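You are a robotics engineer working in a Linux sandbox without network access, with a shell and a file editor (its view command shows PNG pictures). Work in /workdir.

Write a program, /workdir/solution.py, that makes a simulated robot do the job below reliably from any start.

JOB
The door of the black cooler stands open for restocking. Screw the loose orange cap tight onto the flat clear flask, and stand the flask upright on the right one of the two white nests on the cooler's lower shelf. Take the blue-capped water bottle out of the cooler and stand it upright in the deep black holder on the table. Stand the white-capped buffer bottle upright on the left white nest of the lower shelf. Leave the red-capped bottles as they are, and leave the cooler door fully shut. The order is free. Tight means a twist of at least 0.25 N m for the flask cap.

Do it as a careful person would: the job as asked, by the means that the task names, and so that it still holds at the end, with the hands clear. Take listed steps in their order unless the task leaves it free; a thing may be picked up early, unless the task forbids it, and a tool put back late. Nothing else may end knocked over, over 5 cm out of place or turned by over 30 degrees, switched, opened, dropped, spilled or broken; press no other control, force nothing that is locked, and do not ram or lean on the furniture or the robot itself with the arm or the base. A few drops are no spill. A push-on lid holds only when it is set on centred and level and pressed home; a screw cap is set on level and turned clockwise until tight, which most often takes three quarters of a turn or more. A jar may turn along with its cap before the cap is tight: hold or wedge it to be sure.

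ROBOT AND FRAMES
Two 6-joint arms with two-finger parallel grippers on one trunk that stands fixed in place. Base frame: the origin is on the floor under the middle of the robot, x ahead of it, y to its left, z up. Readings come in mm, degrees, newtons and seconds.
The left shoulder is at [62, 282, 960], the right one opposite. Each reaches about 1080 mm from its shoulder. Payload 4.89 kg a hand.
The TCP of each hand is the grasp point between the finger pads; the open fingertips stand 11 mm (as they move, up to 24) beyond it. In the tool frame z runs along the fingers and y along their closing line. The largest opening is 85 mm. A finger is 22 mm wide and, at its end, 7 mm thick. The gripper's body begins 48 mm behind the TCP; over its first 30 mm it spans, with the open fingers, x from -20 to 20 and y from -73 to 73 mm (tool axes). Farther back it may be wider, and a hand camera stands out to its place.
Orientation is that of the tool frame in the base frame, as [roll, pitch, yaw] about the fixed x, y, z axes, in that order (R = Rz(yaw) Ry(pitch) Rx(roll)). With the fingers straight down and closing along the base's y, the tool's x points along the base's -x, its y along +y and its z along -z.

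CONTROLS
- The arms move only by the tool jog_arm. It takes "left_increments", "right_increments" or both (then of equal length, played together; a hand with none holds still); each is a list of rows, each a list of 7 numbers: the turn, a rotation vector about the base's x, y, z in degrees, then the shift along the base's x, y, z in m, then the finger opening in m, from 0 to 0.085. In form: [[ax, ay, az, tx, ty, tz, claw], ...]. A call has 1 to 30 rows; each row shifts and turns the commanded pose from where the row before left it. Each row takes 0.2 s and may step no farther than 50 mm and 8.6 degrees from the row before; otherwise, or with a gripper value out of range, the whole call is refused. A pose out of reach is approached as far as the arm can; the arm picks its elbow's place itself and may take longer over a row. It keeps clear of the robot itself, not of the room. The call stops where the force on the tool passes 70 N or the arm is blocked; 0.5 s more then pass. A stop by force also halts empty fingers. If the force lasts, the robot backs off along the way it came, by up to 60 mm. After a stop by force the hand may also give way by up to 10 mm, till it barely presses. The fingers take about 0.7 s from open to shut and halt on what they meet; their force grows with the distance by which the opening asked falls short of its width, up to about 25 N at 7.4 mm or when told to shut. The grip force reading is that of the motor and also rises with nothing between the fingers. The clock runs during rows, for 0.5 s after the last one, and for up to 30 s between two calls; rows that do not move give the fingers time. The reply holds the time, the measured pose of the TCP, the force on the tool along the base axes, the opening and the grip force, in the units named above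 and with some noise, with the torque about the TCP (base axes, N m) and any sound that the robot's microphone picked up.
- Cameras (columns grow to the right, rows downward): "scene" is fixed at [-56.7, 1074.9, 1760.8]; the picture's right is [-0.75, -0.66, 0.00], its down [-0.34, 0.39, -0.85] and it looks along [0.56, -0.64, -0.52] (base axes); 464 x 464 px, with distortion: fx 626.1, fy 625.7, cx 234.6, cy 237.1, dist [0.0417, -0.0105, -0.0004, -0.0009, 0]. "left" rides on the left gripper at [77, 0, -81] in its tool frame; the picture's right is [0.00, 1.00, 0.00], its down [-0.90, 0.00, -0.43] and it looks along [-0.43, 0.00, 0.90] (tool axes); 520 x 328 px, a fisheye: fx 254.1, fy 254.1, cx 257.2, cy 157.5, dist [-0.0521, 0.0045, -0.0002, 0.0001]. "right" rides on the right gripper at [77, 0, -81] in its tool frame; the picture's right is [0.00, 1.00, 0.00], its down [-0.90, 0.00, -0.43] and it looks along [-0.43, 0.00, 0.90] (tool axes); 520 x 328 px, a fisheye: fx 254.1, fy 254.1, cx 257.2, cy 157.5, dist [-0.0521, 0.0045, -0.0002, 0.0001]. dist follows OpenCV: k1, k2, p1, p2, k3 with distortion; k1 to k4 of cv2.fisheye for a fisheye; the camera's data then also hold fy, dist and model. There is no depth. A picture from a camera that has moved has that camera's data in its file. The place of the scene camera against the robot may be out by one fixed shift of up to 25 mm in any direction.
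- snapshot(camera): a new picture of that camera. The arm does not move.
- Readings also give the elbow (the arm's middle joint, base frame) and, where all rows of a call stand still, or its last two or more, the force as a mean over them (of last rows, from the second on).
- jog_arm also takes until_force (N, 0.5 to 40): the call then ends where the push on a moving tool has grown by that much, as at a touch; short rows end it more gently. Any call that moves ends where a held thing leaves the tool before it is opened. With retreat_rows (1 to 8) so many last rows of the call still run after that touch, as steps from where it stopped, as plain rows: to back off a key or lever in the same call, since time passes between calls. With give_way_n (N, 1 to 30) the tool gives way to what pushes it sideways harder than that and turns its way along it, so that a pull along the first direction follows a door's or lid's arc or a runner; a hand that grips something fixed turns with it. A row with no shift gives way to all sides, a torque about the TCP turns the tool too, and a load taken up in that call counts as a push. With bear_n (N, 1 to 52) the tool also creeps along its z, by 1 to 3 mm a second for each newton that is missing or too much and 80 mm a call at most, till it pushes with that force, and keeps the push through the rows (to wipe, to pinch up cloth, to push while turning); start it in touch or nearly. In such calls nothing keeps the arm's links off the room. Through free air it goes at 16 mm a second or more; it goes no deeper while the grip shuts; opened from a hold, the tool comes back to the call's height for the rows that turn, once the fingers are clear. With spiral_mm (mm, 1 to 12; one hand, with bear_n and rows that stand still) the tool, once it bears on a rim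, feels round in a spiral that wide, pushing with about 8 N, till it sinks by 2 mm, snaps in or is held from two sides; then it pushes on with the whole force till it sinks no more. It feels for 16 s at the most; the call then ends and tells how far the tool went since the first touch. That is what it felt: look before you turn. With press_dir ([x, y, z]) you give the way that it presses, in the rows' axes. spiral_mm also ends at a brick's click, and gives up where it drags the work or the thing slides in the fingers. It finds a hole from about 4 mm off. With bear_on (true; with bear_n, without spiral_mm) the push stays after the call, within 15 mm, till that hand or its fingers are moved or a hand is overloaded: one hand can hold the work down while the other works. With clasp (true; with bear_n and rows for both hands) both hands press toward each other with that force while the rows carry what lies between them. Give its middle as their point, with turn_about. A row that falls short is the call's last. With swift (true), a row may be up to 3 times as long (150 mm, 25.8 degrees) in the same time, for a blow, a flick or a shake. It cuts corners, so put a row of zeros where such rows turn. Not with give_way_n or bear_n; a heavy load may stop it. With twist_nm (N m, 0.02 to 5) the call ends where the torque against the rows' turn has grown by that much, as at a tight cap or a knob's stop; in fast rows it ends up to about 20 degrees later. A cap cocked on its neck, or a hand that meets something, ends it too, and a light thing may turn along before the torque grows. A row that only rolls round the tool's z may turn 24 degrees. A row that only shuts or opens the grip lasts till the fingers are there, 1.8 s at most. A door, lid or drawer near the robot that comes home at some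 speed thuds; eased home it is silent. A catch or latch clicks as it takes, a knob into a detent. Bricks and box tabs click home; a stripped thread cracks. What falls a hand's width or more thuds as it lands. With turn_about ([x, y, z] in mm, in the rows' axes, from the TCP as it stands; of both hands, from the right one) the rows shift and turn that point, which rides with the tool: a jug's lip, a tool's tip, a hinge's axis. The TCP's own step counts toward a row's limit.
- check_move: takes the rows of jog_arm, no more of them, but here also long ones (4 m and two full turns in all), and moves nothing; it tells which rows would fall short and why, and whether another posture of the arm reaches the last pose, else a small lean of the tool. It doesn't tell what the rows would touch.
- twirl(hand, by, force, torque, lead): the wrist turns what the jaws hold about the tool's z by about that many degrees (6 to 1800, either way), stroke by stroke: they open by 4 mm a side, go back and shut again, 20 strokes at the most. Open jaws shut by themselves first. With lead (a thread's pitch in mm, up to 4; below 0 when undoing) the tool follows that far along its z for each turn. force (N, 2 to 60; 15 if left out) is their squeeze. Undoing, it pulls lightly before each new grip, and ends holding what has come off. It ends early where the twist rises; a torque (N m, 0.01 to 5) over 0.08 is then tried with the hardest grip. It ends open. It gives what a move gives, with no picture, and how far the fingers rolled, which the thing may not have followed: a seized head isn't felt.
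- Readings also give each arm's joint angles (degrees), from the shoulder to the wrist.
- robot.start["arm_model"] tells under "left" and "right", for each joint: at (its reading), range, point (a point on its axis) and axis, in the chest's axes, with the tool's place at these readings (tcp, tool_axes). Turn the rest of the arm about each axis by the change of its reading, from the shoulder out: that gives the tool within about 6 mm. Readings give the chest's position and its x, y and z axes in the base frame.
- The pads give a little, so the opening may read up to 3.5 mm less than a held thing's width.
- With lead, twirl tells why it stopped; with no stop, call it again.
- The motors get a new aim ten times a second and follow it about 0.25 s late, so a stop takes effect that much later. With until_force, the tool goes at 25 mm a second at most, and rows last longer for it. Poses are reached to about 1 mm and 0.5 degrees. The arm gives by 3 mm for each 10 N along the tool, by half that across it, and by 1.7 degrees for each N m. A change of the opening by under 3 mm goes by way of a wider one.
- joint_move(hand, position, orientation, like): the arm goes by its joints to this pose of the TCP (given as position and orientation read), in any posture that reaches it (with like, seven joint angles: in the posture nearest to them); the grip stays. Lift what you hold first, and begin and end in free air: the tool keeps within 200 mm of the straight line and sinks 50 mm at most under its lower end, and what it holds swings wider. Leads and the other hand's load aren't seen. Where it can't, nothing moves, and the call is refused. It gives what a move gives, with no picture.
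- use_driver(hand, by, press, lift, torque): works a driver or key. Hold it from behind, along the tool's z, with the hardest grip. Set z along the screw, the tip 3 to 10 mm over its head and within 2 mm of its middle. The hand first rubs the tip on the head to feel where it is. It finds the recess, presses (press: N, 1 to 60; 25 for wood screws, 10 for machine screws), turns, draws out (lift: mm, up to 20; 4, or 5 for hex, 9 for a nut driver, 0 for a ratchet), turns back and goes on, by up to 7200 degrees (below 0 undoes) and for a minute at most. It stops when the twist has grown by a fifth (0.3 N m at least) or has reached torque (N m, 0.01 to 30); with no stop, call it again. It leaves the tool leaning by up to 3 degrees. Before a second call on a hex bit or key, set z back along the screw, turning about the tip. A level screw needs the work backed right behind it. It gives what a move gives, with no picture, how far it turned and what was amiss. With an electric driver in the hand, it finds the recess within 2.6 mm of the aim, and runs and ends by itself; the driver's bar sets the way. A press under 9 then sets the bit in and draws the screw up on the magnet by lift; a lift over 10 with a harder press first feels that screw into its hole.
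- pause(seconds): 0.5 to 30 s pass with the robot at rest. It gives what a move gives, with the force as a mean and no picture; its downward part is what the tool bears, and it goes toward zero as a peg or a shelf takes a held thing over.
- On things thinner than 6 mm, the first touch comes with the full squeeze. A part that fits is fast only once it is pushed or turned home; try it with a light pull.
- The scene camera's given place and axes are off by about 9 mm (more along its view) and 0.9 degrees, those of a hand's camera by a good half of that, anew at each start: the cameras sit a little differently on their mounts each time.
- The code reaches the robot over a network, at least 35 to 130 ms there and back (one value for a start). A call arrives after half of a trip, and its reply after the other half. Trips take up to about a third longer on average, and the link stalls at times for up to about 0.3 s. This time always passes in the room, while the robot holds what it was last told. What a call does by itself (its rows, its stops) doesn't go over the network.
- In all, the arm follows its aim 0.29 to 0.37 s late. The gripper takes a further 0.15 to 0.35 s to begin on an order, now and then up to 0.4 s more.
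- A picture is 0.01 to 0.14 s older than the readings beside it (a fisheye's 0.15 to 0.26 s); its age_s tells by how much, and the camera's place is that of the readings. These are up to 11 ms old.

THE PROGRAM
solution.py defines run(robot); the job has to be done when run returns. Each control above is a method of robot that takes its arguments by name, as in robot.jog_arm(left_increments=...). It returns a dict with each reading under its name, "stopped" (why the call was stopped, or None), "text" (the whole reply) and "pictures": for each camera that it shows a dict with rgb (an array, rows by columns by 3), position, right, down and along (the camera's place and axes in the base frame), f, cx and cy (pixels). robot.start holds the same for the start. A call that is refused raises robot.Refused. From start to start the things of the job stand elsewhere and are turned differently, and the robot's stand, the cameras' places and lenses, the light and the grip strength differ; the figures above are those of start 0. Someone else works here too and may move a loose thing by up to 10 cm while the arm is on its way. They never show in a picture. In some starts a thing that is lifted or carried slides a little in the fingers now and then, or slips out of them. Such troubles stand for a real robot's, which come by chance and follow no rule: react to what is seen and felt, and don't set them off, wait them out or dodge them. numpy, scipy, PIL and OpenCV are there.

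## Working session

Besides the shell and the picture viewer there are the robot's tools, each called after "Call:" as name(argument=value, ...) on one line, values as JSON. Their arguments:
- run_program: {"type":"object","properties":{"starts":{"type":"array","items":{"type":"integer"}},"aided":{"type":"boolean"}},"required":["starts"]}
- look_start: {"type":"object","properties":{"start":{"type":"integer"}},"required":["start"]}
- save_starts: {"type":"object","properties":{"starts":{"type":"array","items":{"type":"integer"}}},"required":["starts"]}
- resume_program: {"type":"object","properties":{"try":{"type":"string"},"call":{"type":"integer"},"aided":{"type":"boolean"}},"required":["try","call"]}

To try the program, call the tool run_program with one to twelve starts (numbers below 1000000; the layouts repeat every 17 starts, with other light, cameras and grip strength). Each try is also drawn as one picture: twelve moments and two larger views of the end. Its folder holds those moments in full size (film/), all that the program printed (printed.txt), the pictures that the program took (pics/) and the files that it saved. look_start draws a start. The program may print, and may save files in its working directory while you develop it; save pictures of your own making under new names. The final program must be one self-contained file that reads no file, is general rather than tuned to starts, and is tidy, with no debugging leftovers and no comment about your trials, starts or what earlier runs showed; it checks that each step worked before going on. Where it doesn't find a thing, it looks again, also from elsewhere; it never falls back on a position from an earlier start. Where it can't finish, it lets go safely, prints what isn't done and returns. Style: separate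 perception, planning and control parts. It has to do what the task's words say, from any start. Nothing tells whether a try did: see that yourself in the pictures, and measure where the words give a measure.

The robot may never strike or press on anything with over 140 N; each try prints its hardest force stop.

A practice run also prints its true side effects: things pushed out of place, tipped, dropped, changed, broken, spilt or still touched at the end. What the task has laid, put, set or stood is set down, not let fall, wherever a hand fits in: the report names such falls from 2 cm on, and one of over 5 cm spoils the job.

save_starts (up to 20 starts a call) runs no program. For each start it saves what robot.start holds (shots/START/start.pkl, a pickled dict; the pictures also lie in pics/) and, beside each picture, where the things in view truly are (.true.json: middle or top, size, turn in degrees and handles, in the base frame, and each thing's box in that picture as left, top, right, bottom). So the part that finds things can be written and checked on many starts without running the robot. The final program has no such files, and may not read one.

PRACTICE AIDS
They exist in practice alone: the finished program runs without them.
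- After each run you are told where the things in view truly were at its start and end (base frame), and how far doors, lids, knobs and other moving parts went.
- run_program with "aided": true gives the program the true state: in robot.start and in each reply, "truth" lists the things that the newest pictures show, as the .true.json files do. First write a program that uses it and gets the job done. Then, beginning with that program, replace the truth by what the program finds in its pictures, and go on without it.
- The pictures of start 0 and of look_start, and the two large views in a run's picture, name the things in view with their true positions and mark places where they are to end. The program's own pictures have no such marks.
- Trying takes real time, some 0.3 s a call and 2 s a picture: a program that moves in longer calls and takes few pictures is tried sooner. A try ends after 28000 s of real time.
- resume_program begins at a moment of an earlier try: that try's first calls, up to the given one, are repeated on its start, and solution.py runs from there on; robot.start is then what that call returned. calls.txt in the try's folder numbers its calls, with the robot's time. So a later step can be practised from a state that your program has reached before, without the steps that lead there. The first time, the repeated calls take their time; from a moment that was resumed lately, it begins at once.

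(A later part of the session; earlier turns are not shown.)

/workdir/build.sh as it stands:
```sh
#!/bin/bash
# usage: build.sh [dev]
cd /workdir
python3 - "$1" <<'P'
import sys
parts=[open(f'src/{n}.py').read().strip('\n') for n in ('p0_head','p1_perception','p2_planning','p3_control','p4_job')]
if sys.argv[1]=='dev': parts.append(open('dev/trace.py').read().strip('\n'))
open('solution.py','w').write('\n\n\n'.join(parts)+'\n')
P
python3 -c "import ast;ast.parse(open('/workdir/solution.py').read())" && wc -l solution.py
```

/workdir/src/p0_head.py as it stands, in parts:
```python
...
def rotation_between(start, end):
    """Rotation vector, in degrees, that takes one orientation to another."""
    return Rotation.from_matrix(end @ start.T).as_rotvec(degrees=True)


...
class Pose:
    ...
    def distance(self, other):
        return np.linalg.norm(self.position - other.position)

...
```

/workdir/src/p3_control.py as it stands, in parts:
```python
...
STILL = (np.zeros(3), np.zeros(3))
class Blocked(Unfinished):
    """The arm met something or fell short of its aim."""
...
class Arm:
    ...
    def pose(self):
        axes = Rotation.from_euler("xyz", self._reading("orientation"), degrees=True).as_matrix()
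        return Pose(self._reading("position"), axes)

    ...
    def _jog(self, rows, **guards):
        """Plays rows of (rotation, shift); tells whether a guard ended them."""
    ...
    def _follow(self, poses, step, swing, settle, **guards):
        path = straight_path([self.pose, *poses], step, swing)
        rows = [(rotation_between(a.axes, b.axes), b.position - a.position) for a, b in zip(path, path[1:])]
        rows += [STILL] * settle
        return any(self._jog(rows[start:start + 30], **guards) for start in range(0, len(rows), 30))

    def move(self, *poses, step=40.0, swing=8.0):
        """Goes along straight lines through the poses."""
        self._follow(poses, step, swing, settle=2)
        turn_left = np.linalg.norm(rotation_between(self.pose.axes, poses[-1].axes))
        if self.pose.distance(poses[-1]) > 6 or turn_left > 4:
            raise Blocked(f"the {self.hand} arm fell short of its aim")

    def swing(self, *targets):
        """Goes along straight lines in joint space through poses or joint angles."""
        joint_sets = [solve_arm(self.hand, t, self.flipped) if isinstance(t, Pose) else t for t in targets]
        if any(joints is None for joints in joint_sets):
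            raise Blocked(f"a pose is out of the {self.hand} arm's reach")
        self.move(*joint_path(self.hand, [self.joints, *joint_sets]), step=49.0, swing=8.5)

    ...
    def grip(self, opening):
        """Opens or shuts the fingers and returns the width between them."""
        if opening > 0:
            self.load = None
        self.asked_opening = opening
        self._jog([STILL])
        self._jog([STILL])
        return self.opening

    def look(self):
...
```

```bash
cd /workdir; grep -v snapshot runs/019_start9/log.txt | sed -n '/^\[45 /,$p' | sed 's/jog_arm //; s/stopped in row [0-9]* (.* hand): //; s/the force on the tool changed by as much.*/TOUCH/' | cut -c1-170
```

```text
[45 82s] _lift_by_cap {'bear_n': 8, 'twist_nm': 0.2} l [900.3, 346.6, 961.6] w 28.6 F [-2.3, 0.0, 6.0] T [-0.03, 0.18, 0.01] q6 -142.1 
[46 84s] _lift_by_cap {} l [901.1, 347.6, 1017.5] w 28.6 F [0.6, -0.1, 0.1] T [0.0, -0.02, 0.02] q6 -142.2 
[47 84s]    find flask False q 0.35 guesses 1 err None
[47 84s]     in_hand flask change [0. 0. 0.] tilt 0.2 err [ 0.6 -1.2 -0.1] true tilt 0 yaw err 4.8
[47 84s]     hanging flask change [ 0.9 -2.3 -0. ] tilt 0.8 err [ 0.2 -0.1 -0.1] true tilt 0 yaw err -1.0
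[48 89s] _tighten {} l [500.7, 429.8, 1170.0] w 28.6 F [0.1, -1.0, -0.8] T [0.02, -0.01, -0.01] q6 -157.0 
[49 95s] _tighten {} l [501.2, 429.9, 1170.2] w 28.6 F [-0.5, -0.2, -0.5] T [0.0, 0.02, 0.01] q6 -19.0 
[50 97s] _tighten {} l [270.7, 289.5, 1199.8] w 28.6 F [-0.2, -0.4, -0.4] T [0.0, 0.01, 0.02] q6 -1.1 
[51 104s] _tighten {} l [-159.0, 430.5, 1156.9] w 28.6 F [0.7, -0.2, 0.1] T [0.01, 0.01, -0.02] q6 0.5 
[52 105s] _tighten {} r [383.2, -282.0, 1229.6] w 75.3 F [-0.2, 0.3, -0.1] T [0.03, -0.02, -0.01] q6 0.7 
[53 106s] _tighten {} r [383.2, -282.0, 1229.6] w 75.3 F [-0.2, -0.4, 0.2] T [0.0, 0.02, -0.01] q6 0.7 
[54 108s] _tighten {} r [300.9, -449.1, 1229.2] w 75.3 F [1.0, -0.2, -0.2] T [0.02, 0.02, -0.03] q6 -40.4 
[55 115s] _tighten {} r [-122.7, -419.0, 1199.0] w 75.3 F [0.3, 0.2, -0.1] T [0.01, 0.0, -0.01] q6 0.7 
[56 122s] _tighten {} r [-378.9, 89.2, 1070.7] w 75.3 F [-0.1, 0.0, -0.6] T [-0.02, -0.02, -0.01] q6 -0.1 
[57 123s] _tighten {} r [-356.5, 90.3, 1021.3] w 75.3 F [0.4, 0.1, -0.1] T [-0.03, 0.01, -0.02] q6 -0.2 
[58 125s] _tighten {} l [-341.9, 240.1, 1136.2] w 28.6 F [0.4, -0.1, -1.0] T [-0.01, -0.01, 0.01] q6 -3.7 
[59 125s]     in_hand flask change [0. 0. 0.] tilt 0.1 err [ 0.5 -0.7 -0.4] true tilt 1 yaw err -0.6
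[59 125s] hanging None flask
[60 127s] _tighten {} l [-340.7, 182.1, 1119.6] w 28.6 F [0.1, -1.1, -0.5] T [0.0, -0.01, 0.01] q6 -8.4 
[61 129s] _tighten {} r [-341.3, 174.4, 1019.3] w 75.3 F [-0.3, 0.4, -0.5] T [-0.02, 0.01, -0.02] q6 0.4 
[62 131s] _tighten {} r [-341.0, 174.4, 1019.3] w 38.5 F [0.8, 0.0, -0.1] T [0.01, -0.01, 0.0] q6 0.4 
[63 132s] _tighten {} r [-341.0, 174.4, 1019.3] w 38.5 F [-0.4, -0.5, 0.0] T [0.03, -0.03, -0.02] q6 0.4 
[64 134s] _twist_tight {'twist_nm': 0.6} l [-340.7, 182.1, 1119.4] w 28.6 F [-0.4, 0.3, -0.3] T [0.01, 0.01, 0.03] q6 -16.8 
[65 135s] _twist_tight {'twist_nm': 0.6} l [-340.8, 181.7, 1119.2] w 28.6 F [-0.6, 1.5, 1.1] T [0.02, -0.01, -0.01] q6 -24.6 
[66 137s] _twist_tight {'twist_nm': 0.6} l [-340.8, 181.7, 1119.1] w 28.6 F [-0.3, 2.2, -0.2] T [0.13, -0.02, -0.02] q6 -32.7 
[67 138s] _twist_tight {'twist_nm': 0.6} l [-340.6, 181.7, 1119.1] w 28.6 F [-0.7, 2.9, 0.7] T [0.15, -0.05, 0.01] q6 -40.9 
[68 140s] _twist_tight {'twist_nm': 0.6} l [-340.6, 181.8, 1119.0] w 28.6 F [0.5, 2.1, 0.2] T [0.14, -0.13, 0.01] q6 -49.0 
[69 141s] _twist_tight {'twist_nm': 0.6} l [-340.6, 182.2, 1118.9] w 28.6 F [0.6, 1.8, 0.8] T [0.12, -0.16, 0.02] q6 -57.0 
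[70 143s] _twist_tight {'twist_nm': 0.6} l [-340.4, 182.1, 1118.8] w 28.6 F [-0.4, 2.3, -0.5] T [0.17, -0.21, -0.01] q6 -64.8 
[71 144s] _twist_tight {'twist_nm': 0.6} l [-340.9, 181.9, 1118.8] w 28.6 F [1.2, 1.7, -0.5] T [0.17, -0.28, 0.06] q6 -72.7 
[72 146s] _twist_tight {'twist_nm': 0.6} l [-340.2, 182.0, 1118.6] w 28.6 F [0.9, 1.3, -0.4] T [0.01, -0.27, 0.01] q6 -81.3 
[73 147s] _twist_tight {'twist_nm': 0.6} l [-340.0, 182.3, 1118.5] w 28.6 F [1.7, 1.3, -0.3] T [0.03, -0.3, 0.02] q6 -89.2 
[74 149s] _twist_tight {'twist_nm': 0.6} l [-340.5, 182.2, 1118.5] w 28.6 F [2.8, 0.4, -0.2] T [0.0, -0.34, 0.21] q6 -97.1 
[75 150s] _twist_tight {'twist_nm': 0.6} l [-340.4, 182.0, 1118.5] w 28.6 F [2.8, 2.3, -0.7] T [0.0, -0.28, 0.34] q6 -104.7 
[76 152s] _twist_tight {'twist_nm': 0.6} l [-340.3, 181.9, 1118.6] w 28.6 F [1.9, 0.5, -1.2] T [-0.01, -0.29, 0.47] q6 -112.6 
[77 153s] _tighten {} r [-341.3, 175.1, 1019.3] w 75.6 F [0.0, 0.4, -0.2] T [-0.02, -0.03, -0.01] q6 0.7 
[78 154s] _tighten {} r [-341.4, 175.1, 1019.3] w 75.6 F [0.3, -0.1, -0.4] T [-0.01, 0.0, 0.02] q6 0.7 
[79 156s] _tighten {} r [-354.2, 91.1, 1019.7] w 75.6 F [-0.1, -0.7, 0.0] T [0.01, 0.02, -0.03] q6 -0.4 
[80 162s] _tighten {} r [-143.2, -409.2, 1203.8] w 75.6 F [-0.1, 0.1, 1.0] T [-0.01, 0.0, 0.01] q6 0.4 
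[81 164s] _tighten {} r [-122.5, -437.5, 1199.6] w 75.6 F [-0.6, -0.2, 0.6] T [-0.01, -0.01, -0.01] q6 0.4 
[82 165s] _tighten {} l [-340.5, 242.0, 1133.3] w 28.6 F [-0.1, 0.3, -0.5] T [0.03, -0.01, -0.01] q6 -107.9 
[83 172s] _tighten {} l [-25.7, 218.6, 1157.4] w 28.6 F [0.0, 0.4, -0.3] T [-0.02, -0.02, 0.0] q6 -0.2 
[84 176s] _tighten {} l [232.0, 285.3, 1158.3] w 28.6 F [0.0, -0.1, -0.8] T [0.0, 0.02, 0.04] q6 -0.3 
[85 178s] _tighten {} l [501.4, 429.9, 1169.7] w 28.6 F [-0.4, -0.1, -0.7] T [0.01, -0.01, -0.01] q6 -18.6 
[86 181s] _travel {} l [500.0, 431.0, 1169.9] w 28.6 F [0.4, 0.0, -0.4] T [-0.02, 0.01, 0.01] q6 15.8 
[87 182s] _set_down {} l [500.2, 429.9, 1169.7] w 28.6 F [-0.8, -0.2, 0.1] T [0.01, -0.03, 0.0] q6 16.3 
[88 182s]     in_hand flask change [0. 0. 0.] tilt 0.3 err [ 1.2 -0.8  0.1] true tilt 1 yaw err 1.1
[88 182s]    find buffer bottle True q 0.9 guesses 1 err [ 0.5 -0.9  0.  -0. ]
[88 182s]    find black holder True q 0.83 guesses 1 err [0.6 0.  0.  0.2]
[89 185s] _set_down {} l [710.7, 448.9, 1169.7] w 28.6 F [0.9, 0.2, -0.7] T [0.01, -0.02, -0.01] q6 20.1 
[90 185s]     in_hand flask change [0. 0. 0.] tilt 0.2 err [ 1.  -0.7  0.1] true tilt 1 yaw err 0.5
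[90 185s]    find black holder True q 0.74 guesses 1 err [ 1.8  0.3  0.  -0.3]
[91 188s] _set_down {} l [912.4, 441.9, 1041.2] w 28.6 F [0.4, -0.8, 0.2] T [-0.01, -0.04, -0.01] q6 24.4 
[92 188s]     in_hand flask change [0. 0. 0.] tilt 0.3 err [ 0.8 -1.4 -0.4] true tilt 1 yaw err 1.1
[92 188s]    find buffer bottle True q 0.82 guesses 1 err [ 0.6  0.8  0.  -0. ]
[93 195s] _set_down {'until_force': 3} l [911.2, 439.7, 960.5] w 28.6 F [-0.1, -0.2, 0.7] T [0.0, 0.0, 0.0] q6 24.5 TOUCH
[94 197s] _release {} l [911.2, 439.7, 960.4] w 85.2 F [0.6, 0.0, 0.0] T [0.0, 0.06, 0.03] q6 24.6 
[95 198s] _release {} l [911.2, 439.7, 960.4] w 85.2 F [0.1, -0.2, -0.1] T [-0.05, 0.0, -0.01] q6 24.6 
[96 199s] _release {} l [912.4, 438.8, 995.2] w 85.2 F [-0.8, -0.1, -1.0] T [0.02, 0.0, 0.01] q6 24.7 
[97 199s]    find flask True q 0.96 guesses 1 err [1.  0.7 0.  0.2]
[98 201s] _release {} l [911.2, 440.3, 1029.5] w 85.2 F [-0.4, -0.4, -0.2] T [0.0, -0.02, -0.02] q6 24.5 
[99 204s] restock {} l [399.8, 399.8, 1250.7] w 85.2 F [0.4, 0.3, 0.5] T [0.01, -0.04, 0.02] q6 -19.8 
[100 207s] joint_move restock {'hand': 'left'} l [369.0, 190.4, 1233.7] w 85.2 F [0.1, -1.0, -0.2] T [-0.01, 0.02, 0.02] q6 0.1 
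[101 209s] joint_move restock {'hand': 'left'} l [476.9, 252.6, 1328.9] w 85.2 F [0.0, -0.5, 0.9] T [0.0, 0.01, -0.01] q6 -0.1 
[102 210s] joint_move restock {'hand': 'left'} l [480.3, 330.0, 1199.6] w 85.2 F [0.2, -0.8, 0.1] T [0.03, 0.01, -0.03] q6 -5.5 
[103 212s] _take {} l [480.0, 330.0, 1199.8] w 85.2 F [0.5, 0.4, -0.6] T [0.01, -0.02, 0.05] q6 -5.5 
[104 212s] _take {} l [480.0, 330.0, 1199.8] w 85.2 F [0.7, -0.2, -0.1] T [0.0, 0.0, 0.03] q6 -5.5 
[105 216s] _travel {} l [797.1, 442.1, 1140.7] w 85.2 F [0.9, 0.2, -0.3] T [0.0, 0.0, -0.03] q6 -5.3 
[106 217s] _take {} l [796.0, 443.1, 1140.7] w 85.2 F [-0.9, -0.2, -0.5] T [-0.03, -0.05, 0.01] q6 -5.4 
[107 217s]    find flask True q 0.97 guesses 1 err [1.6 1.5 0.  0.1]
[108 219s] _take {} l [796.6, 443.0, 911.1] w 85.2 F [0.5, -0.5, -0.6] T [-0.01, 0.01, 0.02] q6 -4.9 
[109 219s]    find flask True q 0.96 guesses 1 err [0.7 1.2 0.  0.1]
[110 221s] _take {} l [844.7, 440.8, 899.1] w 85.2 F [0.4, -0.3, 0.0] T [-0.02, 0.02, -0.02] q6 -4.7 
[111 221s]    find flask True q 0.96 guesses 1 err [0.7 1.  0.  0.2]
[112 224s] _take {'until_force': 8} l [897.8, 441.0, 884.4] w 85.2 F [-0.1, -0.6, -0.4] T [0.04, 0.0, 0.01] q6 -4.3 
[113 226s] _take {} l [898.0, 441.3, 884.9] w 38.1 F [-0.1, 1.1, -0.3] T [0.07, 0.01, 0.01] q6 -4.4 
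[114 227s] _take {} l [898.0, 441.3, 884.9] w 38.1 F [-0.2, -0.4, -0.4] T [0.03, -0.03, 0.02] q6 -4.4 
[115 229s] _lift {} l [897.6, 441.0, 945.0] w 38.1 F [0.3, -0.4, 0.2] T [0.04, 0.01, 0.01] q6 -4.4 
[116 232s] _lift {} l [898.9, 440.1, 1140.7] w 38.1 F [-0.4, -0.5, -1.7] T [0.03, 0.01, 0.0] q6 -4.4 
[117 237s] _travel {} l [674.8, -68.2, 1127.7] w 38.1 F [0.1, 0.0, -0.8] T [0.01, -0.02, -0.01] q6 2.8 
[118 238s] _set_down {} l [677.9, -68.1, 1131.5] w 38.1 F [0.4, 0.3, 0.0] T [-0.02, 0.02, -0.02] q6 2.9 
[119 238s]     in_hand flask change [0. 0. 0.] tilt 0.5 err [-0.  -0.1 -0.3] true tilt 1 yaw err 0.1
[119 238s]    find water bottle True q 0.98 guesses 1 err [1.6 1.  0.  0. ]
[120 241s] _set_down {} l [839.5, -130.4, 1129.9] w 38.1 F [-0.4, 0.1, -0.6] T [0.02, 0.0, -0.01] q6 1.8 
[121 241s]     in_hand flask change [0. 0. 0.] tilt 0.2 err [ 0.5 -0.3  0. ] true tilt 0 yaw err 0.1
[122 244s] _set_down {'until_force': 3} l [840.4, -133.0, 1099.8] w 38.1 F [0.3, 0.0, -0.2] T [-0.03, -0.01, 0.01] q6 2.0 TOUCH
[123 246s] _release {} l [840.6, -133.2, 1099.7] w 85.4 F [-0.2, -0.2, 0.3] T [-0.01, 0.0, -0.01] q6 2.2 
[124 246s] _release {} l [840.6, -133.2, 1099.7] w 85.4 F [-0.1, -0.1, -0.4] T [-0.01, 0.02, 0.0] q6 2.2 
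[125 249s] _release {} l [745.6, -96.9, 1127.3] w 85.4 F [0.7, -0.3, 0.8] T [-0.01, 0.0, -0.05] q6 2.6 
[126 249s]    find flask True q 0.75 guesses 1 err [0.5 0.4 0.  0.4]
[127 251s] _release {} l [670.7, -67.4, 1127.8] w 85.4 F [-0.6, -0.1, 0.0] T [0.03, -0.01, 0.01] q6 3.0 
[128 252s] _take {} l [670.8, -67.4, 1127.8] w 85.4 F [-0.5, -0.3, -0.4] T [0.01, 0.03, -0.02] q6 3.0 
[129 252s] _take {} l [670.8, -67.5, 1127.8] w 85.4 F [0.6, 0.5, 0.4] T [-0.02, 0.0, 0.01] q6 3.0 
[130 254s] _travel {} l [665.4, 15.9, 1133.0] w 85.4 F [-0.9, -0.5, 1.1] T [0.02, 0.0, 0.02] q6 4.7 
[131 256s] _take {} l [666.5, 16.9, 1133.2] w 85.4 F [0.0, 0.1, 0.2] T [-0.01, -0.02, 0.0] q6 5.0 
[132 256s]    find water bottle True q 0.97 guesses 1 err [1.9 1.1 0.  0. ]
[132 256s]    find flask True q 0.77 guesses 1 err [ 1.4  0.   0.  -0.3]
[133 258s] _take {} l [761.0, 7.7, 1133.6] w 85.4 F [0.6, -0.5, 0.4] T [0.01, 0.01, -0.03] q6 3.8 
[134 258s]    find water bottle True q 0.98 guesses 1 err [0.9 0.8 0.  0. ]
[134 258s]    find flask True q 0.93 guesses 1 err [-0.1  1.   0.  -0.7]
[135 259s] _take {} l [809.9, 3.8, 1123.4] w 85.4 F [-0.4, 0.0, 0.3] T [-0.03, -0.01, 0.0] q6 4.1 
[136 259s]    find water bottle True q 0.98 guesses 1 err [0.5 0.6 0.  0. ]
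[136 259s]    find flask True q 0.92 guesses 1 err [-0.5  0.6  0.  -0.3]
[137 263s] _take {'until_force': 8} l [863.2, 0.3, 1116.6] w 85.4 F [0.0, 0.0, 0.7] T [0.0, -0.02, 0.0] q6 3.2 
[138 265s] _take {} l [863.1, -0.0, 1116.8] w 71.5 F [-0.1, -0.4, 0.3] T [0.03, -0.01, -0.03] q6 3.1 
[139 266s] _take {} l [863.1, -0.0, 1116.8] w 71.5 F [0.7, -0.7, 0.5] T [0.01, -0.02, 0.02] q6 3.1 
[140 267s] _lift {} l [863.6, 1.2, 1146.2] w 71.5 F [0.1, -0.1, -3.8] T [0.02, 0.03, 0.02] q6 3.1 
[141 270s] _lift {} l [666.4, 16.8, 1146.7] w 71.5 F [-0.9, 0.3, -3.4] T [0.01, 0.02, 0.0] q6 4.8 
[142 272s] _travel {} l [549.1, 174.9, 1139.8] w 71.5 F [-0.1, 0.3, -5.9] T [0.02, 0.03, 0.02] q6 0.7 
[143 274s] _sight_holder {} l [550.7, 177.6, 950.3] w 71.5 F [0.7, 0.9, -4.6] T [0.03, -0.01, 0.01] q6 0.9 
[144 274s]     in_hand water bottle change [0. 0. 0.] tilt 0.5 err [ 0.1  0.4 -0.5] true tilt 0 yaw err 17.4
[144 274s]    find black holder True q 0.7 guesses 1 err [0.9 0.8 0.  0.7]
[145 276s] _sight_holder {} l [551.7, 176.3, 1140.3] w 71.5 F [-0.1, 0.4, -4.1] T [0.04, -0.01, -0.03] q6 0.7 
[146 279s] _travel {} l [735.9, 384.9, 1140.0] w 71.5 F [-0.2, -0.9, -4.4] T [-0.04, -0.01, -0.06] q6 -2.8 
[147 281s] _set_down {} l [738.4, 386.6, 1139.4] w 71.5 F [0.0, 0.3, -5.7] T [-0.03, 0.01, -0.01] q6 -2.5 
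[148 281s]     in_hand water bottle change [0. 0. 0.] tilt 0.2 err [-0.2 -0.  -0.4] true tilt 0 yaw err 16.8
[149 283s] _set_down {} l [738.3, 387.0, 968.5] w 71.5 F [0.0, 0.3, -5.1] T [-0.02, 0.0, 0.01] q6 -2.5 
[150 283s]     in_hand water bottle change [0. 0. 0.] tilt 0.2 err [ 0.7  0.4 -0.3] true tilt 0 yaw err 16.8
[151 289s] _set_down {'until_force': 3} l [736.0, 387.2, 908.1] w 71.5 F [0.5, 0.3, -3.4] T [-0.02, 0.0, 0.01] q6 -2.8 TOUCH
[152 290s] _release {} l [736.0, 387.2, 908.2] w 85.4 F [0.6, -0.3, -0.3] T [-0.01, 0.01, 0.01] q6 -2.7 
[153 291s] _release {} l [736.0, 387.2, 908.0] w 85.4 F [0.5, 0.7, 0.6] T [0.03, 0.0, 0.02] q6 -2.7 
[154 293s] _release {} l [633.7, 385.6, 925.6] w 85.4 F [0.1, 0.0, -0.1] T [-0.04, 0.03, 0.01] q6 -3.5 
[155 293s]    find water bottle True q 0.98 guesses 1 err [0.9 0.7 0.  0. ]
[156 295s] _release {} l [630.7, 387.0, 1139.9] w 85.4 F [-0.8, 0.1, 0.5] T [-0.01, -0.01, -0.01] q6 -3.6 
[157 296s] _take {} l [630.7, 387.1, 1139.9] w 85.4 F [0.5, -0.1, 0.0] T [-0.04, 0.01, 0.01] q6 -3.6 
[158 297s] _take {} l [630.7, 387.1, 1139.8] w 85.4 F [-0.3, -0.5, 0.7] T [0.01, 0.03, 0.02] q6 -3.6 
[159 300s] _travel {} l [664.2, 606.1, 1139.9] w 85.4 F [-0.2, 0.1, -0.4] T [-0.04, 0.02, 0.01] q6 -10.4 
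[160 301s] _take {} l [665.1, 606.3, 1140.0] w 84.8 F [-0.2, -0.7, 0.4] T [0.02, 0.04, -0.02] q6 -10.1 
[161 301s]    find buffer bottle True q 0.92 guesses 1 err [ 1.5  1.   0.  -0. ]
[162 304s] _take {} l [664.4, 606.0, 917.7] w 85.1 F [0.7, 0.0, -0.5] T [0.01, -0.02, 0.02] q6 -10.1 
[163 304s]    find buffer bottle True q 0.95 guesses 1 err [ 0.9  0.8  0.  -0. ]
[163 304s]    find water bottle True q 0.91 guesses 1 err [0.  0.9 0.  0. ]
[164 305s] _take {} l [714.3, 606.0, 909.6] w 85.1 F [0.7, 0.4, -0.3] T [-0.01, -0.01, -0.01] q6 -8.8 
[165 305s]    find buffer bottle True q 0.94 guesses 1 err [ 0.3  0.7  0.  -0. ]
[166 308s] _take {'until_force': 8} l [767.0, 607.9, 900.2] w 84.9 F [-0.6, -0.2, 0.0] T [-0.01, 0.02, -0.02] q6 -7.5 
[167 310s] _take {} l [766.9, 607.7, 900.4] w 71.5 F [0.3, 0.1, -0.8] T [-0.03, 0.0, 0.0] q6 -7.5 
[168 311s] _take {} l [766.9, 607.7, 900.4] w 71.5 F [-0.3, 0.4, -0.1] T [0.04, 0.01, -0.06] q6 -7.5 
[169 313s] _lift {} l [767.6, 607.9, 960.1] w 71.5 F [-0.3, 1.0, -5.3] T [0.01, 0.04, -0.03] q6 -7.5 
[170 316s] _lift {} l [766.1, 608.6, 1140.1] w 71.5 F [-0.2, 1.0, -5.5] T [-0.01, 0.04, 0.01] q6 -7.5 
[171 320s] _travel {} l [669.1, 38.0, 1145.6] w 71.5 F [-0.6, 0.2, -6.1] T [0.0, 0.03, -0.03] q6 2.1 
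[172 321s] _set_down {} l [669.4, 38.2, 1145.6] w 71.5 F [-0.4, -0.5, -5.2] T [0.02, 0.01, 0.01] q6 2.6 
[173 321s]     in_hand buffer bottle change [0. 0. 0.] tilt 0.2 err [-0.2  0.6  0.2] true tilt 0 yaw err -77.9
[173 321s]    find flask True q 0.83 guesses 1 err [-0.4  1.3  0.  -0.7]
[174 324s] _set_down {} l [849.4, 0.2, 1145.1] w 71.5 F [-0.4, -0.4, -5.1] T [-0.02, 0.02, -0.03] q6 1.9 
[175 324s]     in_hand buffer bottle change [0. 0. 0.] tilt 0.2 err [-0.2  0.6 -0.3] true tilt 0 yaw err -77.9
[175 324s]    find flask True q 0.88 guesses 1 err [ 0.3 -0.4  0.   0.5]
[176 328s] _set_down {'until_force': 3} l [848.8, 0.8, 1115.6] w 71.5 F [0.3, -0.1, -3.2] T [-0.04, -0.06, 0.01] q6 1.7 TOUCH
[177 329s] _release {} l [848.8, 0.8, 1115.7] w 85.2 F [-0.1, -0.2, -0.1] T [0.03, -0.02, 0.02] q6 1.5 
[178 330s] _release {} l [848.8, 0.8, 1115.5] w 85.2 F [0.2, -0.3, -0.4] T [-0.01, 0.0, 0.02] q6 1.5 
[179 332s] _release {} l [747.8, 22.9, 1134.3] w 85.2 F [-0.7, 0.4, -0.6] T [-0.01, 0.0, 0.03] q6 1.9 
[180 332s]    find buffer bottle True q 0.82 guesses 1 err [ 0.8  0.8  0.  -0. ]
[181 334s] _release {} l [667.0, 39.9, 1134.2] w 85.2 F [0.4, 0.9, -0.5] T [0.04, 0.01, 0.03] q6 2.2 
[182 338s] _travel {} l [731.2, 571.2, 1139.2] w 85.2 F [-0.4, 0.4, -1.0] T [-0.01, 0.01, 0.02] q6 -7.4 
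[183 340s] shut_door {} r [-122.0, -437.7, 1199.7] w 0.0 F [0.0, 0.1, 0.6] T [0.0, 0.01, -0.01] q6 0.3 
[184 341s] shut_door {} r [-122.0, -437.7, 1199.7] w 0.0 F [0.4, 0.0, -0.1] T [-0.01, 0.0, 0.01] q6 0.3 
[185 348s] shut_door {} r [171.5, -192.2, 1278.0] w 0.0 F [-0.1, 0.2, -0.7] T [-0.01, 0.01, -0.03] q6 17.0 
[186 355s] shut_door {} r [423.8, 128.5, 1278.7] w 0.0 F [-0.9, 0.1, -0.1] T [0.02, 0.03, -0.02] q6 16.9 
[187 359s] shut_door {} r [644.5, 200.7, 1277.9] w 0.0 F [-0.1, -1.0, 0.1] T [-0.01, 0.03, 0.0] q6 13.8 
[188 363s] shut_door {'until_force': 12} r [685.4, 201.2, 1278.1] w 0.0 F [-1.5, -0.4, -0.2] T [0.0, 0.0, 0.0] q6 13.3 TOUCH
[189 365s] shut_door {} r [645.6, 200.8, 1277.7] w 0.0 F [-0.7, 0.1, 0.8] T [0.0, 0.02, -0.01] q6 13.7 
[190 369s] shut_door {'until_force': 3} r [685.5, 201.9, 1278.0] w 0.0 F [-0.6, -0.7, -0.3] T [0.0, 0.01, 0.02] q6 12.9 TOUCH
[191 372s] shut_door {} r [545.1, 200.3, 1278.1] w 0.0 F [0.2, -0.7, 0.0] T [0.02, 0.02, -0.03] q6 17.6 
```

View /workdir/runs/019_start9/film.png

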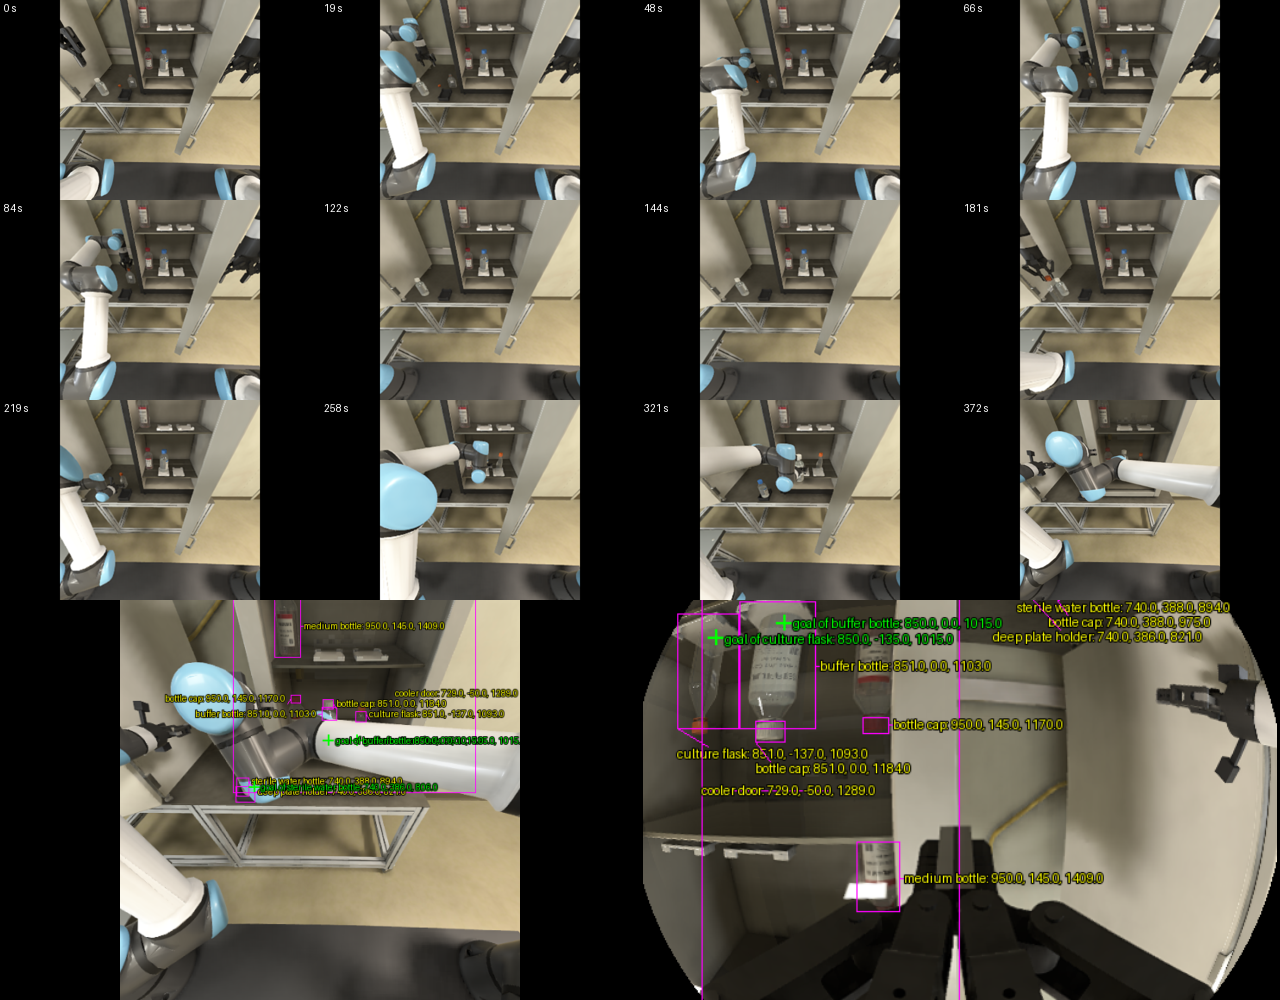

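```bash
cd /workdir; python3 - <<'E'
p=open('src/p3_control.py').read()
a=p.index("    def move(self");b=p.index("    def swing(")
p=p[:a]+'''    def _is_at(self, pose, distance, angle):
        here = self.pose
        return here.distance(pose) < distance and np.linalg.norm(rotation_between(here.axes, pose.axes)) < angle

    def move(self, *poses, step=40.0, swing=8.0):
        """Goes along straight lines through the poses."""
        if not all(self._is_at(pose, 2, 1) for pose in poses):
            self._follow(poses, step, swing, settle=2)
        if not self._is_at(poses[-1], 3, 2) and self._is_at(poses[-1], 15, 8):
            self._follow(poses[-1:], step, swing, settle=2)
        if not self._is_at(poses[-1], 6, 4):
            raise Blocked(f"the {self.hand} arm fell short of its aim")

'''+p[b:]
p=p.replace('''        self.asked_opening = opening
        self._jog([STILL])
        self._jog([STILL])
        return self.opening
''','''        if opening != self.asked_opening:
            self.asked_opening = opening
            self._jog([STILL] * 3)
        return self.opening
''')
open('src/p3_control.py','w').write(p)
E
./build.sh dev
```

```text
1611 solution.py
```

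Call:
run_program(starts=[10,11,12,13,14,15,16,20], aided=true)

```text
start 10: the program ran to its end; ended at 368 s after 170 calls; force stops 0; side effects: none; picture: runs/020_start10/film.png
truly, at the start (base frame, mm): culture flask middle [871.0, 388.0, 878.0], turned 139.0 degrees; lower right cooler nest top [800.0, -135.0, 1015.0], turned -90.0 degrees; sterile water bottle middle [793.0, 18.0, 1103.0], turned 5.0 degrees; deep plate holder seat top [690.0, 366.0, 806.0], turned -90.0 degrees; buffer bottle middle [711.0, 650.0, 888.0], turned 145.0 degrees; lower left cooler nest top [800.0, 0.0, 1015.0], turned -90.0 degrees; cooler door middle [408.0, -206.0, 1289.0], turned to 65.0 degrees (shut 0.0, open 120.0)
truly, at the end (base frame, mm): culture flask middle [800.0, -137.0, 1093.0], turned -11.0 degrees; lower right cooler nest top [800.0, -135.0, 1015.0], turned -90.0 degrees; sterile water bottle middle [690.0, 365.0, 894.0], turned 14.0 degrees; deep plate holder seat top [690.0, 366.0, 806.0], turned -90.0 degrees; buffer bottle middle [802.0, -1.0, 1103.0], turned 113.0 degrees; lower left cooler nest top [800.0, 0.0, 1015.0], turned -90.0 degrees; cooler door middle [679.0, -50.0, 1289.0], turned to -0.0 degrees (shut 0.0, open 120.0); bottle cap middle [690.0, 365.0, 975.0], turned 14.0 degrees; bottle cap middle [802.0, 0.0, 1184.0], turned 113.0 degrees; deep plate holder middle [690.0, 366.0, 821.0], turned -90.0 degrees; bottle cap middle [900.0, 145.0, 1170.0], turned -86.0 degrees; medium bottle middle [900.0, 145.0, 1409.0], turned -95.0 degrees
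truly, parts that move: cooler door turns from 0 (shut) to 120 (open) degrees: 65 at the start, 0 to 65 on the way, -0 at the end
[54] hanging None flask
The job is done.
calls 170 t 367.6 cpu 14

start 11: the program ran to its end; ended at 393 s after 190 calls; force stops 0; side effects: none; picture: runs/020_start11/film.png
truly, at the start (base frame, mm): culture flask middle [818.0, 361.0, 878.0], turned -9.0 degrees; lower right cooler nest top [800.0, -135.0, 1015.0], turned -90.0 degrees; sterile water bottle middle [777.0, -11.0, 1103.0], turned -90.0 degrees; deep plate holder seat top [690.0, 448.0, 806.0], turned -90.0 degrees; buffer bottle middle [777.0, 617.0, 888.0], turned -92.0 degrees; lower left cooler nest top [800.0, 0.0, 1015.0], turned -90.0 degrees; cooler door middle [408.0, -206.0, 1289.0], turned to 65.0 degrees (shut 0.0, open 120.0)
truly, at the end (base frame, mm): culture flask middle [803.0, -136.0, 1093.0], turned 174.0 degrees; lower right cooler nest top [800.0, -135.0, 1015.0], turned -90.0 degrees; sterile water bottle middle [692.0, 447.0, 894.0], turned -78.0 degrees; deep plate holder seat top [690.0, 448.0, 806.0], turned -90.0 degrees; buffer bottle middle [800.0, 1.0, 1103.0], turned -124.0 degrees; lower left cooler nest top [800.0, 0.0, 1015.0], turned -90.0 degrees; cooler door middle [679.0, -50.0, 1289.0], turned to -0.0 degrees (shut 0.0, open 120.0); bottle cap middle [692.0, 447.0, 975.0], turned -78.0 degrees; deep plate holder middle [690.0, 448.0, 821.0], turned -90.0 degrees; bottle cap middle [800.0, 1.0, 1184.0], turned -124.0 degrees; bottle cap middle [900.0, 145.0, 1170.0], turned -86.0 degrees; medium bottle middle [900.0, 145.0, 1409.0], turned -95.0 degrees
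truly, parts that move: cooler door turns from 0 (shut) to 120 (open) degrees: 65 at the start, 0 to 65 on the way, -0 at the end
[59] hanging None flask
The job is done.
calls 190 t 392.7 cpu 18

start 12: the program ran to its end; ended at 375 s after 186 calls; force stops 0; side effects: stock/cap is still touched; picture: runs/020_start12/film.png
truly, at the start (base frame, mm): culture flask middle [879.0, 402.0, 878.0], turned -96.0 degrees; lower right cooler nest top [800.0, -135.0, 1015.0], turned -90.0 degrees; sterile water bottle middle [800.0, 0.0, 1103.0], turned -90.0 degrees; deep plate holder seat top [690.0, 359.0, 806.0], turned -90.0 degrees; buffer bottle middle [781.0, 560.0, 888.0], turned 92.0 degrees; lower left cooler nest top [800.0, 0.0, 1015.0], turned -90.0 degrees; cooler door middle [408.0, -206.0, 1289.0], turned to 65.0 degrees (shut 0.0, open 120.0)
truly, at the end (base frame, mm): culture flask middle [800.0, -133.0, 1093.0], turned 168.0 degrees; lower right cooler nest top [800.0, -135.0, 1015.0], turned -90.0 degrees; sterile water bottle middle [689.0, 356.0, 894.0], turned -75.0 degrees; buffer bottle middle [780.0, 558.0, 891.0], turned 84.0 degrees; lower left cooler nest top [800.0, 0.0, 1015.0], turned -90.0 degrees; cooler door middle [408.0, -206.0, 1289.0], turned to 65.0 degrees (shut 0.0, open 120.0); bottle cap middle [792.0, 560.0, 971.0], turned 84.0 degrees; deep plate holder middle [690.0, 359.0, 821.0], turned -90.0 degrees
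truly, parts that move: cooler door turns from 0 (shut) to 120 (open) degrees: 65 at the start, 65 to 65 on the way, 65 at the end
[53] hanging None flask
[152] BADFIND flask [  0.9   0.5   0.  -67.2] 0.81
[153] SLID _set_down buffer bottle [-72.  -1.  14.] -> [-65.   1. -36.] tilt 2 -> 42 z 1092.0
[157] SLID _set_down buffer bottle [-65.   2. -39.] -> [-79.   0.  10.] tilt 43 -> 9 z 1067.0
[158] BADFIND flask [  0.9   0.2   0.  -67.3] 0.81
[159] SLID _set_down buffer bottle [-79.   0.  10.] -> [-66.   1. -38.] tilt 9 -> 43 z 1090.0
[163] SLID _set_down buffer bottle [-65.   2. -39.] -> [-81.   0.   9.] tilt 44 -> 9 z 1064.0
[165] BADFIND flask [  1.2  -0.    0.  -67.1] 0.81
[166] SLID _set_down buffer bottle [-81.   0.   9.] -> [-66.   2. -40.] tilt 10 -> 45 z 1088.0
[169] SLID _set_down buffer bottle [-65.   2. -41.] -> [-82.   1.   9.] tilt 45 -> 10 z 1064.0
[172] SLID _set_down buffer bottle [-82.   1.   9.] -> [-68.   1. -39.] tilt 11 -> 44 z 1088.0
[176] SLID _set_down buffer bottle [-66.   2. -42.] -> [-83.   1.  11.] tilt 46 -> 9 z 1062.0
[180] SLID _set_down buffer bottle [-83.   1.  12.] -> [-65.   1. -43.] tilt 9 -> 48 z 1081.0
[183] SLID _set_down buffer bottle [-65.   1. -43.] -> [-85.   0.  11.] tilt 48 -> 9 z 1049.0
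[186] SLID _set_down buffer bottle [-85.   1.  12.] -> [-78.   2.   8.] tilt 9 -> 9 z 891.0
Stopped: the buffer bottle could not be set down. Not done: the buffer bottle on the left nest, the cooler door shut.
calls 186 t 374.8 cpu 20

start 13: the program ran to its end; ended at 263 s after 114 calls; force stops 1, the hardest at 480 N; side effects: flask tipped; flask is still touched; flask/cap is still touched; pressed on cooler with the arm or base; picture: runs/020_start13/film.png
truly, at the start (base frame, mm): culture flask middle [868.0, 415.0, 878.0], turned 113.0 degrees; lower right cooler nest top [800.0, -135.0, 1015.0], turned -90.0 degrees; sterile water bottle middle [800.0, 0.0, 1103.0], turned -90.0 degrees; deep plate holder seat top [690.0, 444.0, 806.0], turned -90.0 degrees; buffer bottle middle [699.0, 571.0, 888.0], turned 63.0 degrees; lower left cooler nest top [800.0, 0.0, 1015.0], turned -90.0 degrees; cooler door middle [408.0, -206.0, 1289.0], turned to 65.0 degrees (shut 0.0, open 120.0)
truly, at the end (base frame, mm): culture flask middle [705.0, -155.0, 1033.0], turned 79.0 degrees; lower right cooler nest top [800.0, -135.0, 1015.0], turned -90.0 degrees; sterile water bottle middle [800.0, 0.0, 1103.0], turned -90.0 degrees; deep plate holder seat top [690.0, 444.0, 806.0], turned -90.0 degrees; buffer bottle middle [699.0, 571.0, 888.0], turned 63.0 degrees; lower left cooler nest top [800.0, 0.0, 1015.0], turned -90.0 degrees; cooler door middle [408.0, -206.0, 1289.0], turned to 65.0 degrees (shut 0.0, open 120.0); flask cap middle [776.0, -166.0, 1047.0], turned 75.0 degrees; bottle cap middle [800.0, 0.0, 1184.0], turned -90.0 degrees; medium bottle middle [900.0, 145.0, 1089.0], turned -86.0 degrees; bottle cap middle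 [900.0, 145.0, 1170.0], turned -86.0 degrees
truly, parts that move: cooler door turns from 0 (shut) to 120 (open) degrees: 65 at the start, 65 to 65 on the way, 65 at the end
[54] hanging None flask
[107] SLID _lift orange cap [67. -0. -6.] -> [22.  0. -2.] tilt 0 -> 10 z 967.0
[107] SLID _lift flask [-3. -0. 13.] -> [-44.  -0.  29.] tilt 0 -> 10 z 895.0
[112] SLID _set_down orange cap [22.  0. -1.] -> [21. -1. 21.] tilt 9 -> 45 z 1148.0
[112] SLID _set_down flask [-44.  -0.  29.] -> [-45.   0. -11.] tilt 10 -> 45 z 1096.0
[113] STOP _set_down stopped in row 3 (left hand): the force on the tool passed its limit at 480 N (the readings are from after the
[113] SLID _set_down orange cap [21. -1. 21.] -> [ 2. -0. 23.] tilt 45 -> 82 z 1030.0
[113] SLID _set_down flask [-45.   0. -11.] -> [-51.   0. -29.] tilt 45 -> 82 z 1020.0
[114] STOP _travel stopped in row 1 (left hand): the arm was blocked (forearm on something outside); the commanded pose is now th
[114] THUD _travel
Stopped: the left arm was stopped (stopped in row 3 (left hand): the force on the tool passed its limit at 480 N (the readings are from after the stop); the commanded pose is now the measured one). Not done: the flask on the right nest, the water bottle in the holder, the buffer bottle on the left nest, the cooler door shut.
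calls 114 t 262.7 cpu 13

start 14: the program ran to its end; ended at 371 s after 169 calls; force stops 0; side effects: none; picture: runs/020_start14/film.png
truly, at the start (base frame, mm): culture flask middle [885.0, 344.0, 878.0], turned 71.0 degrees; lower right cooler nest top [800.0, -135.0, 1015.0], turned -90.0 degrees; sterile water bottle middle [784.0, -1.0, 1103.0], turned 83.0 degrees; deep plate holder seat top [690.0, 385.0, 806.0], turned -90.0 degrees; buffer bottle middle [720.0, 621.0, 888.0], turned -11.0 degrees; lower left cooler nest top [800.0, 0.0, 1015.0], turned -90.0 degrees; cooler door middle [408.0, -206.0, 1289.0], turned to 65.0 degrees (shut 0.0, open 120.0)
truly, at the end (base frame, mm): culture flask middle [800.0, -135.0, 1093.0], turned -13.0 degrees; lower right cooler nest top [800.0, -135.0, 1015.0], turned -90.0 degrees; sterile water bottle middle [690.0, 384.0, 894.0], turned 93.0 degrees; deep plate holder seat top [690.0, 385.0, 806.0], turned -90.0 degrees; buffer bottle middle [800.0, -2.0, 1103.0], turned -28.0 degrees; lower left cooler nest top [800.0, 0.0, 1015.0], turned -90.0 degrees; cooler door middle [679.0, -50.0, 1289.0], turned to -0.0 degrees (shut 0.0, open 120.0); bottle cap middle [690.0, 384.0, 975.0], turned 93.0 degrees; deep plate holder middle [690.0, 385.0, 821.0], turned -90.0 degrees; bottle cap middle [800.0, -2.0, 1184.0], turned -28.0 degrees; bottle cap middle [900.0, 145.0, 1170.0], turned -86.0 degrees; medium bottle middle [900.0, 145.0, 1409.0], turned -95.0 degrees
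truly, parts that move: cooler door turns from 0 (shut) to 120 (open) degrees: 65 at the start, -0 to 65 on the way, -0 at the end
[53] hanging None flask
The job is done.
calls 169 t 371.1 cpu 15

start 15: the program ran to its end; ended at 261 s after 114 calls; force stops 0; side effects: none; picture: runs/020_start15/film.png
truly, at the start (base frame, mm): culture flask middle [859.0, 373.0, 878.0], turned -1.0 degrees; lower right cooler nest top [800.0, -135.0, 1015.0], turned -90.0 degrees; sterile water bottle middle [832.0, -7.0, 1103.0], turned 175.0 degrees; deep plate holder seat top [690.0, 383.0, 806.0], turned -90.0 degrees; buffer bottle middle [666.0, 635.0, 888.0], turned 85.0 degrees; lower left cooler nest top [800.0, 0.0, 1015.0], turned -90.0 degrees; cooler door middle [408.0, -206.0, 1289.0], turned to 65.0 degrees (shut 0.0, open 120.0)
truly, at the end (base frame, mm): culture flask middle [878.0, 439.0, 878.0], turned 180.0 degrees; lower right cooler nest top [800.0, -135.0, 1015.0], turned -90.0 degrees; sterile water bottle middle [832.0, -7.0, 1103.0], turned 175.0 degrees; deep plate holder seat top [690.0, 383.0, 806.0], turned -90.0 degrees; buffer bottle middle [666.0, 635.0, 888.0], turned 85.0 degrees; lower left cooler nest top [800.0, 0.0, 1015.0], turned -90.0 degrees; cooler door middle [408.0, -206.0, 1289.0], turned to 65.0 degrees (shut 0.0, open 120.0); flask cap middle [878.0, 439.0, 951.0], turned -89.0 degrees; bottle cap middle [666.0, 635.0, 969.0], turned 85.0 degrees; deep plate holder middle [690.0, 383.0, 821.0], turned -90.0 degrees
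truly, parts that move: cooler door turns from 0 (shut) to 120 (open) degrees: 65 at the start, 65 to 65 on the way, 65 at the end
[23] SLID _seat_cap orange cap [ 1. -1. 18.] -> [ 1.  0. 30.] tilt 0 -> 0 z 1001.0
[51] hanging None flask
[100] SLID _lift orange cap [67.  0. -5.] -> [ 62.   0. -10.] tilt 0 -> 3 z 1203.0
[101] SLID _travel orange cap [ 62.   0. -10.] -> [ 59.   0. -17.] tilt 3 -> 7 z 1191.0
[105] STOP _set_down stopped in row 6 (left hand): the arm was blocked (forearm on something outside); the commanded pose is now th
[111] MOVED _release flask [867. 439. 881.] -> [878. 439. 878.] yaw 180.0 tilt 0 hand [859. 439. 893.]
Stopped: the left arm was stopped (stopped in row 6 (left hand): the arm was blocked (forearm on something outside); the commanded pose is now the measured one). Not done: the flask on the right nest, the water bottle in the holder, the buffer bottle on the left nest, the cooler door shut.
calls 114 t 261.4 cpu 15

start 16: the program ran to its end; ended at 372 s after 171 calls; force stops 0; side effects: none; picture: runs/020_start16/film.png
truly, at the start (base frame, mm): culture flask middle [878.0, 332.0, 878.0], turned -71.0 degrees; lower right cooler nest top [800.0, -135.0, 1015.0], turned -90.0 degrees; sterile water bottle middle [824.0, -5.0, 1103.0], turned 35.0 degrees; deep plate holder seat top [662.0, 420.0, 806.0], turned -90.0 degrees; buffer bottle middle [788.0, 614.0, 888.0], turned 150.0 degrees; lower left cooler nest top [800.0, 0.0, 1015.0], turned -90.0 degrees; cooler door middle [408.0, -206.0, 1289.0], turned to 65.0 degrees (shut 0.0, open 120.0); bottle cap middle [788.0, 614.0, 969.0], turned 150.0 degrees
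truly, at the end (base frame, mm): culture flask middle [800.0, -135.0, 1093.0], turned 167.0 degrees; lower right cooler nest top [800.0, -135.0, 1015.0], turned -90.0 degrees; sterile water bottle middle [662.0, 420.0, 894.0], turned 40.0 degrees; deep plate holder seat top [662.0, 420.0, 806.0], turned -90.0 degrees; buffer bottle middle [801.0, 0.0, 1103.0], turned 118.0 degrees; lower left cooler nest top [800.0, 0.0, 1015.0], turned -90.0 degrees; cooler door middle [679.0, -50.0, 1289.0], turned to -0.0 degrees (shut 0.0, open 120.0); bottle cap middle [662.0, 420.0, 975.0], turned 40.0 degrees; deep plate holder middle [662.0, 420.0, 821.0], turned -90.0 degrees; bottle cap middle [801.0, 0.0, 1184.0], turned 118.0 degrees; bottle cap middle [900.0, 145.0, 1170.0], turned -86.0 degrees; medium bottle middle [900.0, 145.0, 1409.0], turned -95.0 degrees
truly, parts that move: cooler door turns from 0 (shut) to 120 (open) degrees: 65 at the start, 0 to 65 on the way, -0 at the end
[52] hanging None flask
The job is done.
calls 171 t 372.2 cpu 15

start 20: the program ran to its end; ended at 382 s after 182 calls; force stops 0; side effects: none; picture: runs/020_start20/film.png
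truly, at the start (base frame, mm): culture flask middle [842.0, 416.0, 878.0], turned -65.0 degrees; lower right cooler nest top [800.0, -85.0, 1015.0], turned -90.0 degrees; sterile water bottle middle [819.0, 46.0, 1103.0], turned -54.0 degrees; deep plate holder seat top [690.0, 520.0, 806.0], turned -90.0 degrees; buffer bottle middle [739.0, 720.0, 888.0], turned -1.0 degrees; lower left cooler nest top [800.0, 50.0, 1015.0], turned -90.0 degrees; cooler door middle [408.0, -156.0, 1289.0], turned to 65.0 degrees (shut 0.0, open 120.0)
truly, at the end (base frame, mm): culture flask middle [796.0, -83.0, 1093.0], turned 168.0 degrees; lower right cooler nest top [800.0, -85.0, 1015.0], turned -90.0 degrees; sterile water bottle middle [693.0, 522.0, 894.0], turned -50.0 degrees; deep plate holder seat top [690.0, 520.0, 806.0], turned -90.0 degrees; buffer bottle middle [801.0, 50.0, 1103.0], turned -51.0 degrees; lower left cooler nest top [800.0, 50.0, 1015.0], turned -90.0 degrees; cooler door middle [679.0, 0.0, 1289.0], turned to -0.0 degrees (shut 0.0, open 120.0); bottle cap middle [693.0, 522.0, 975.0], turned -50.0 degrees; deep plate holder middle [690.0, 520.0, 821.0], turned -90.0 degrees; bottle cap middle [801.0, 50.0, 1184.0], turned -51.0 degrees; bottle cap middle [900.0, 195.0, 1170.0], turned -86.0 degrees; medium bottle middle [900.0, 195.0, 1409.0], turned -95.0 degrees
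truly, parts that move: cooler door turns from 0 (shut) to 120 (open) degrees: 65 at the start, -0 to 65 on the way, -0 at the end
[57] hanging None flask
[116] SLID _travel orange cap [69.  1. -6.] -> [69.  0.  3.] tilt 0 -> 8 z 1194.0
The job is done.
calls 182 t 381.8 cpu 16
```

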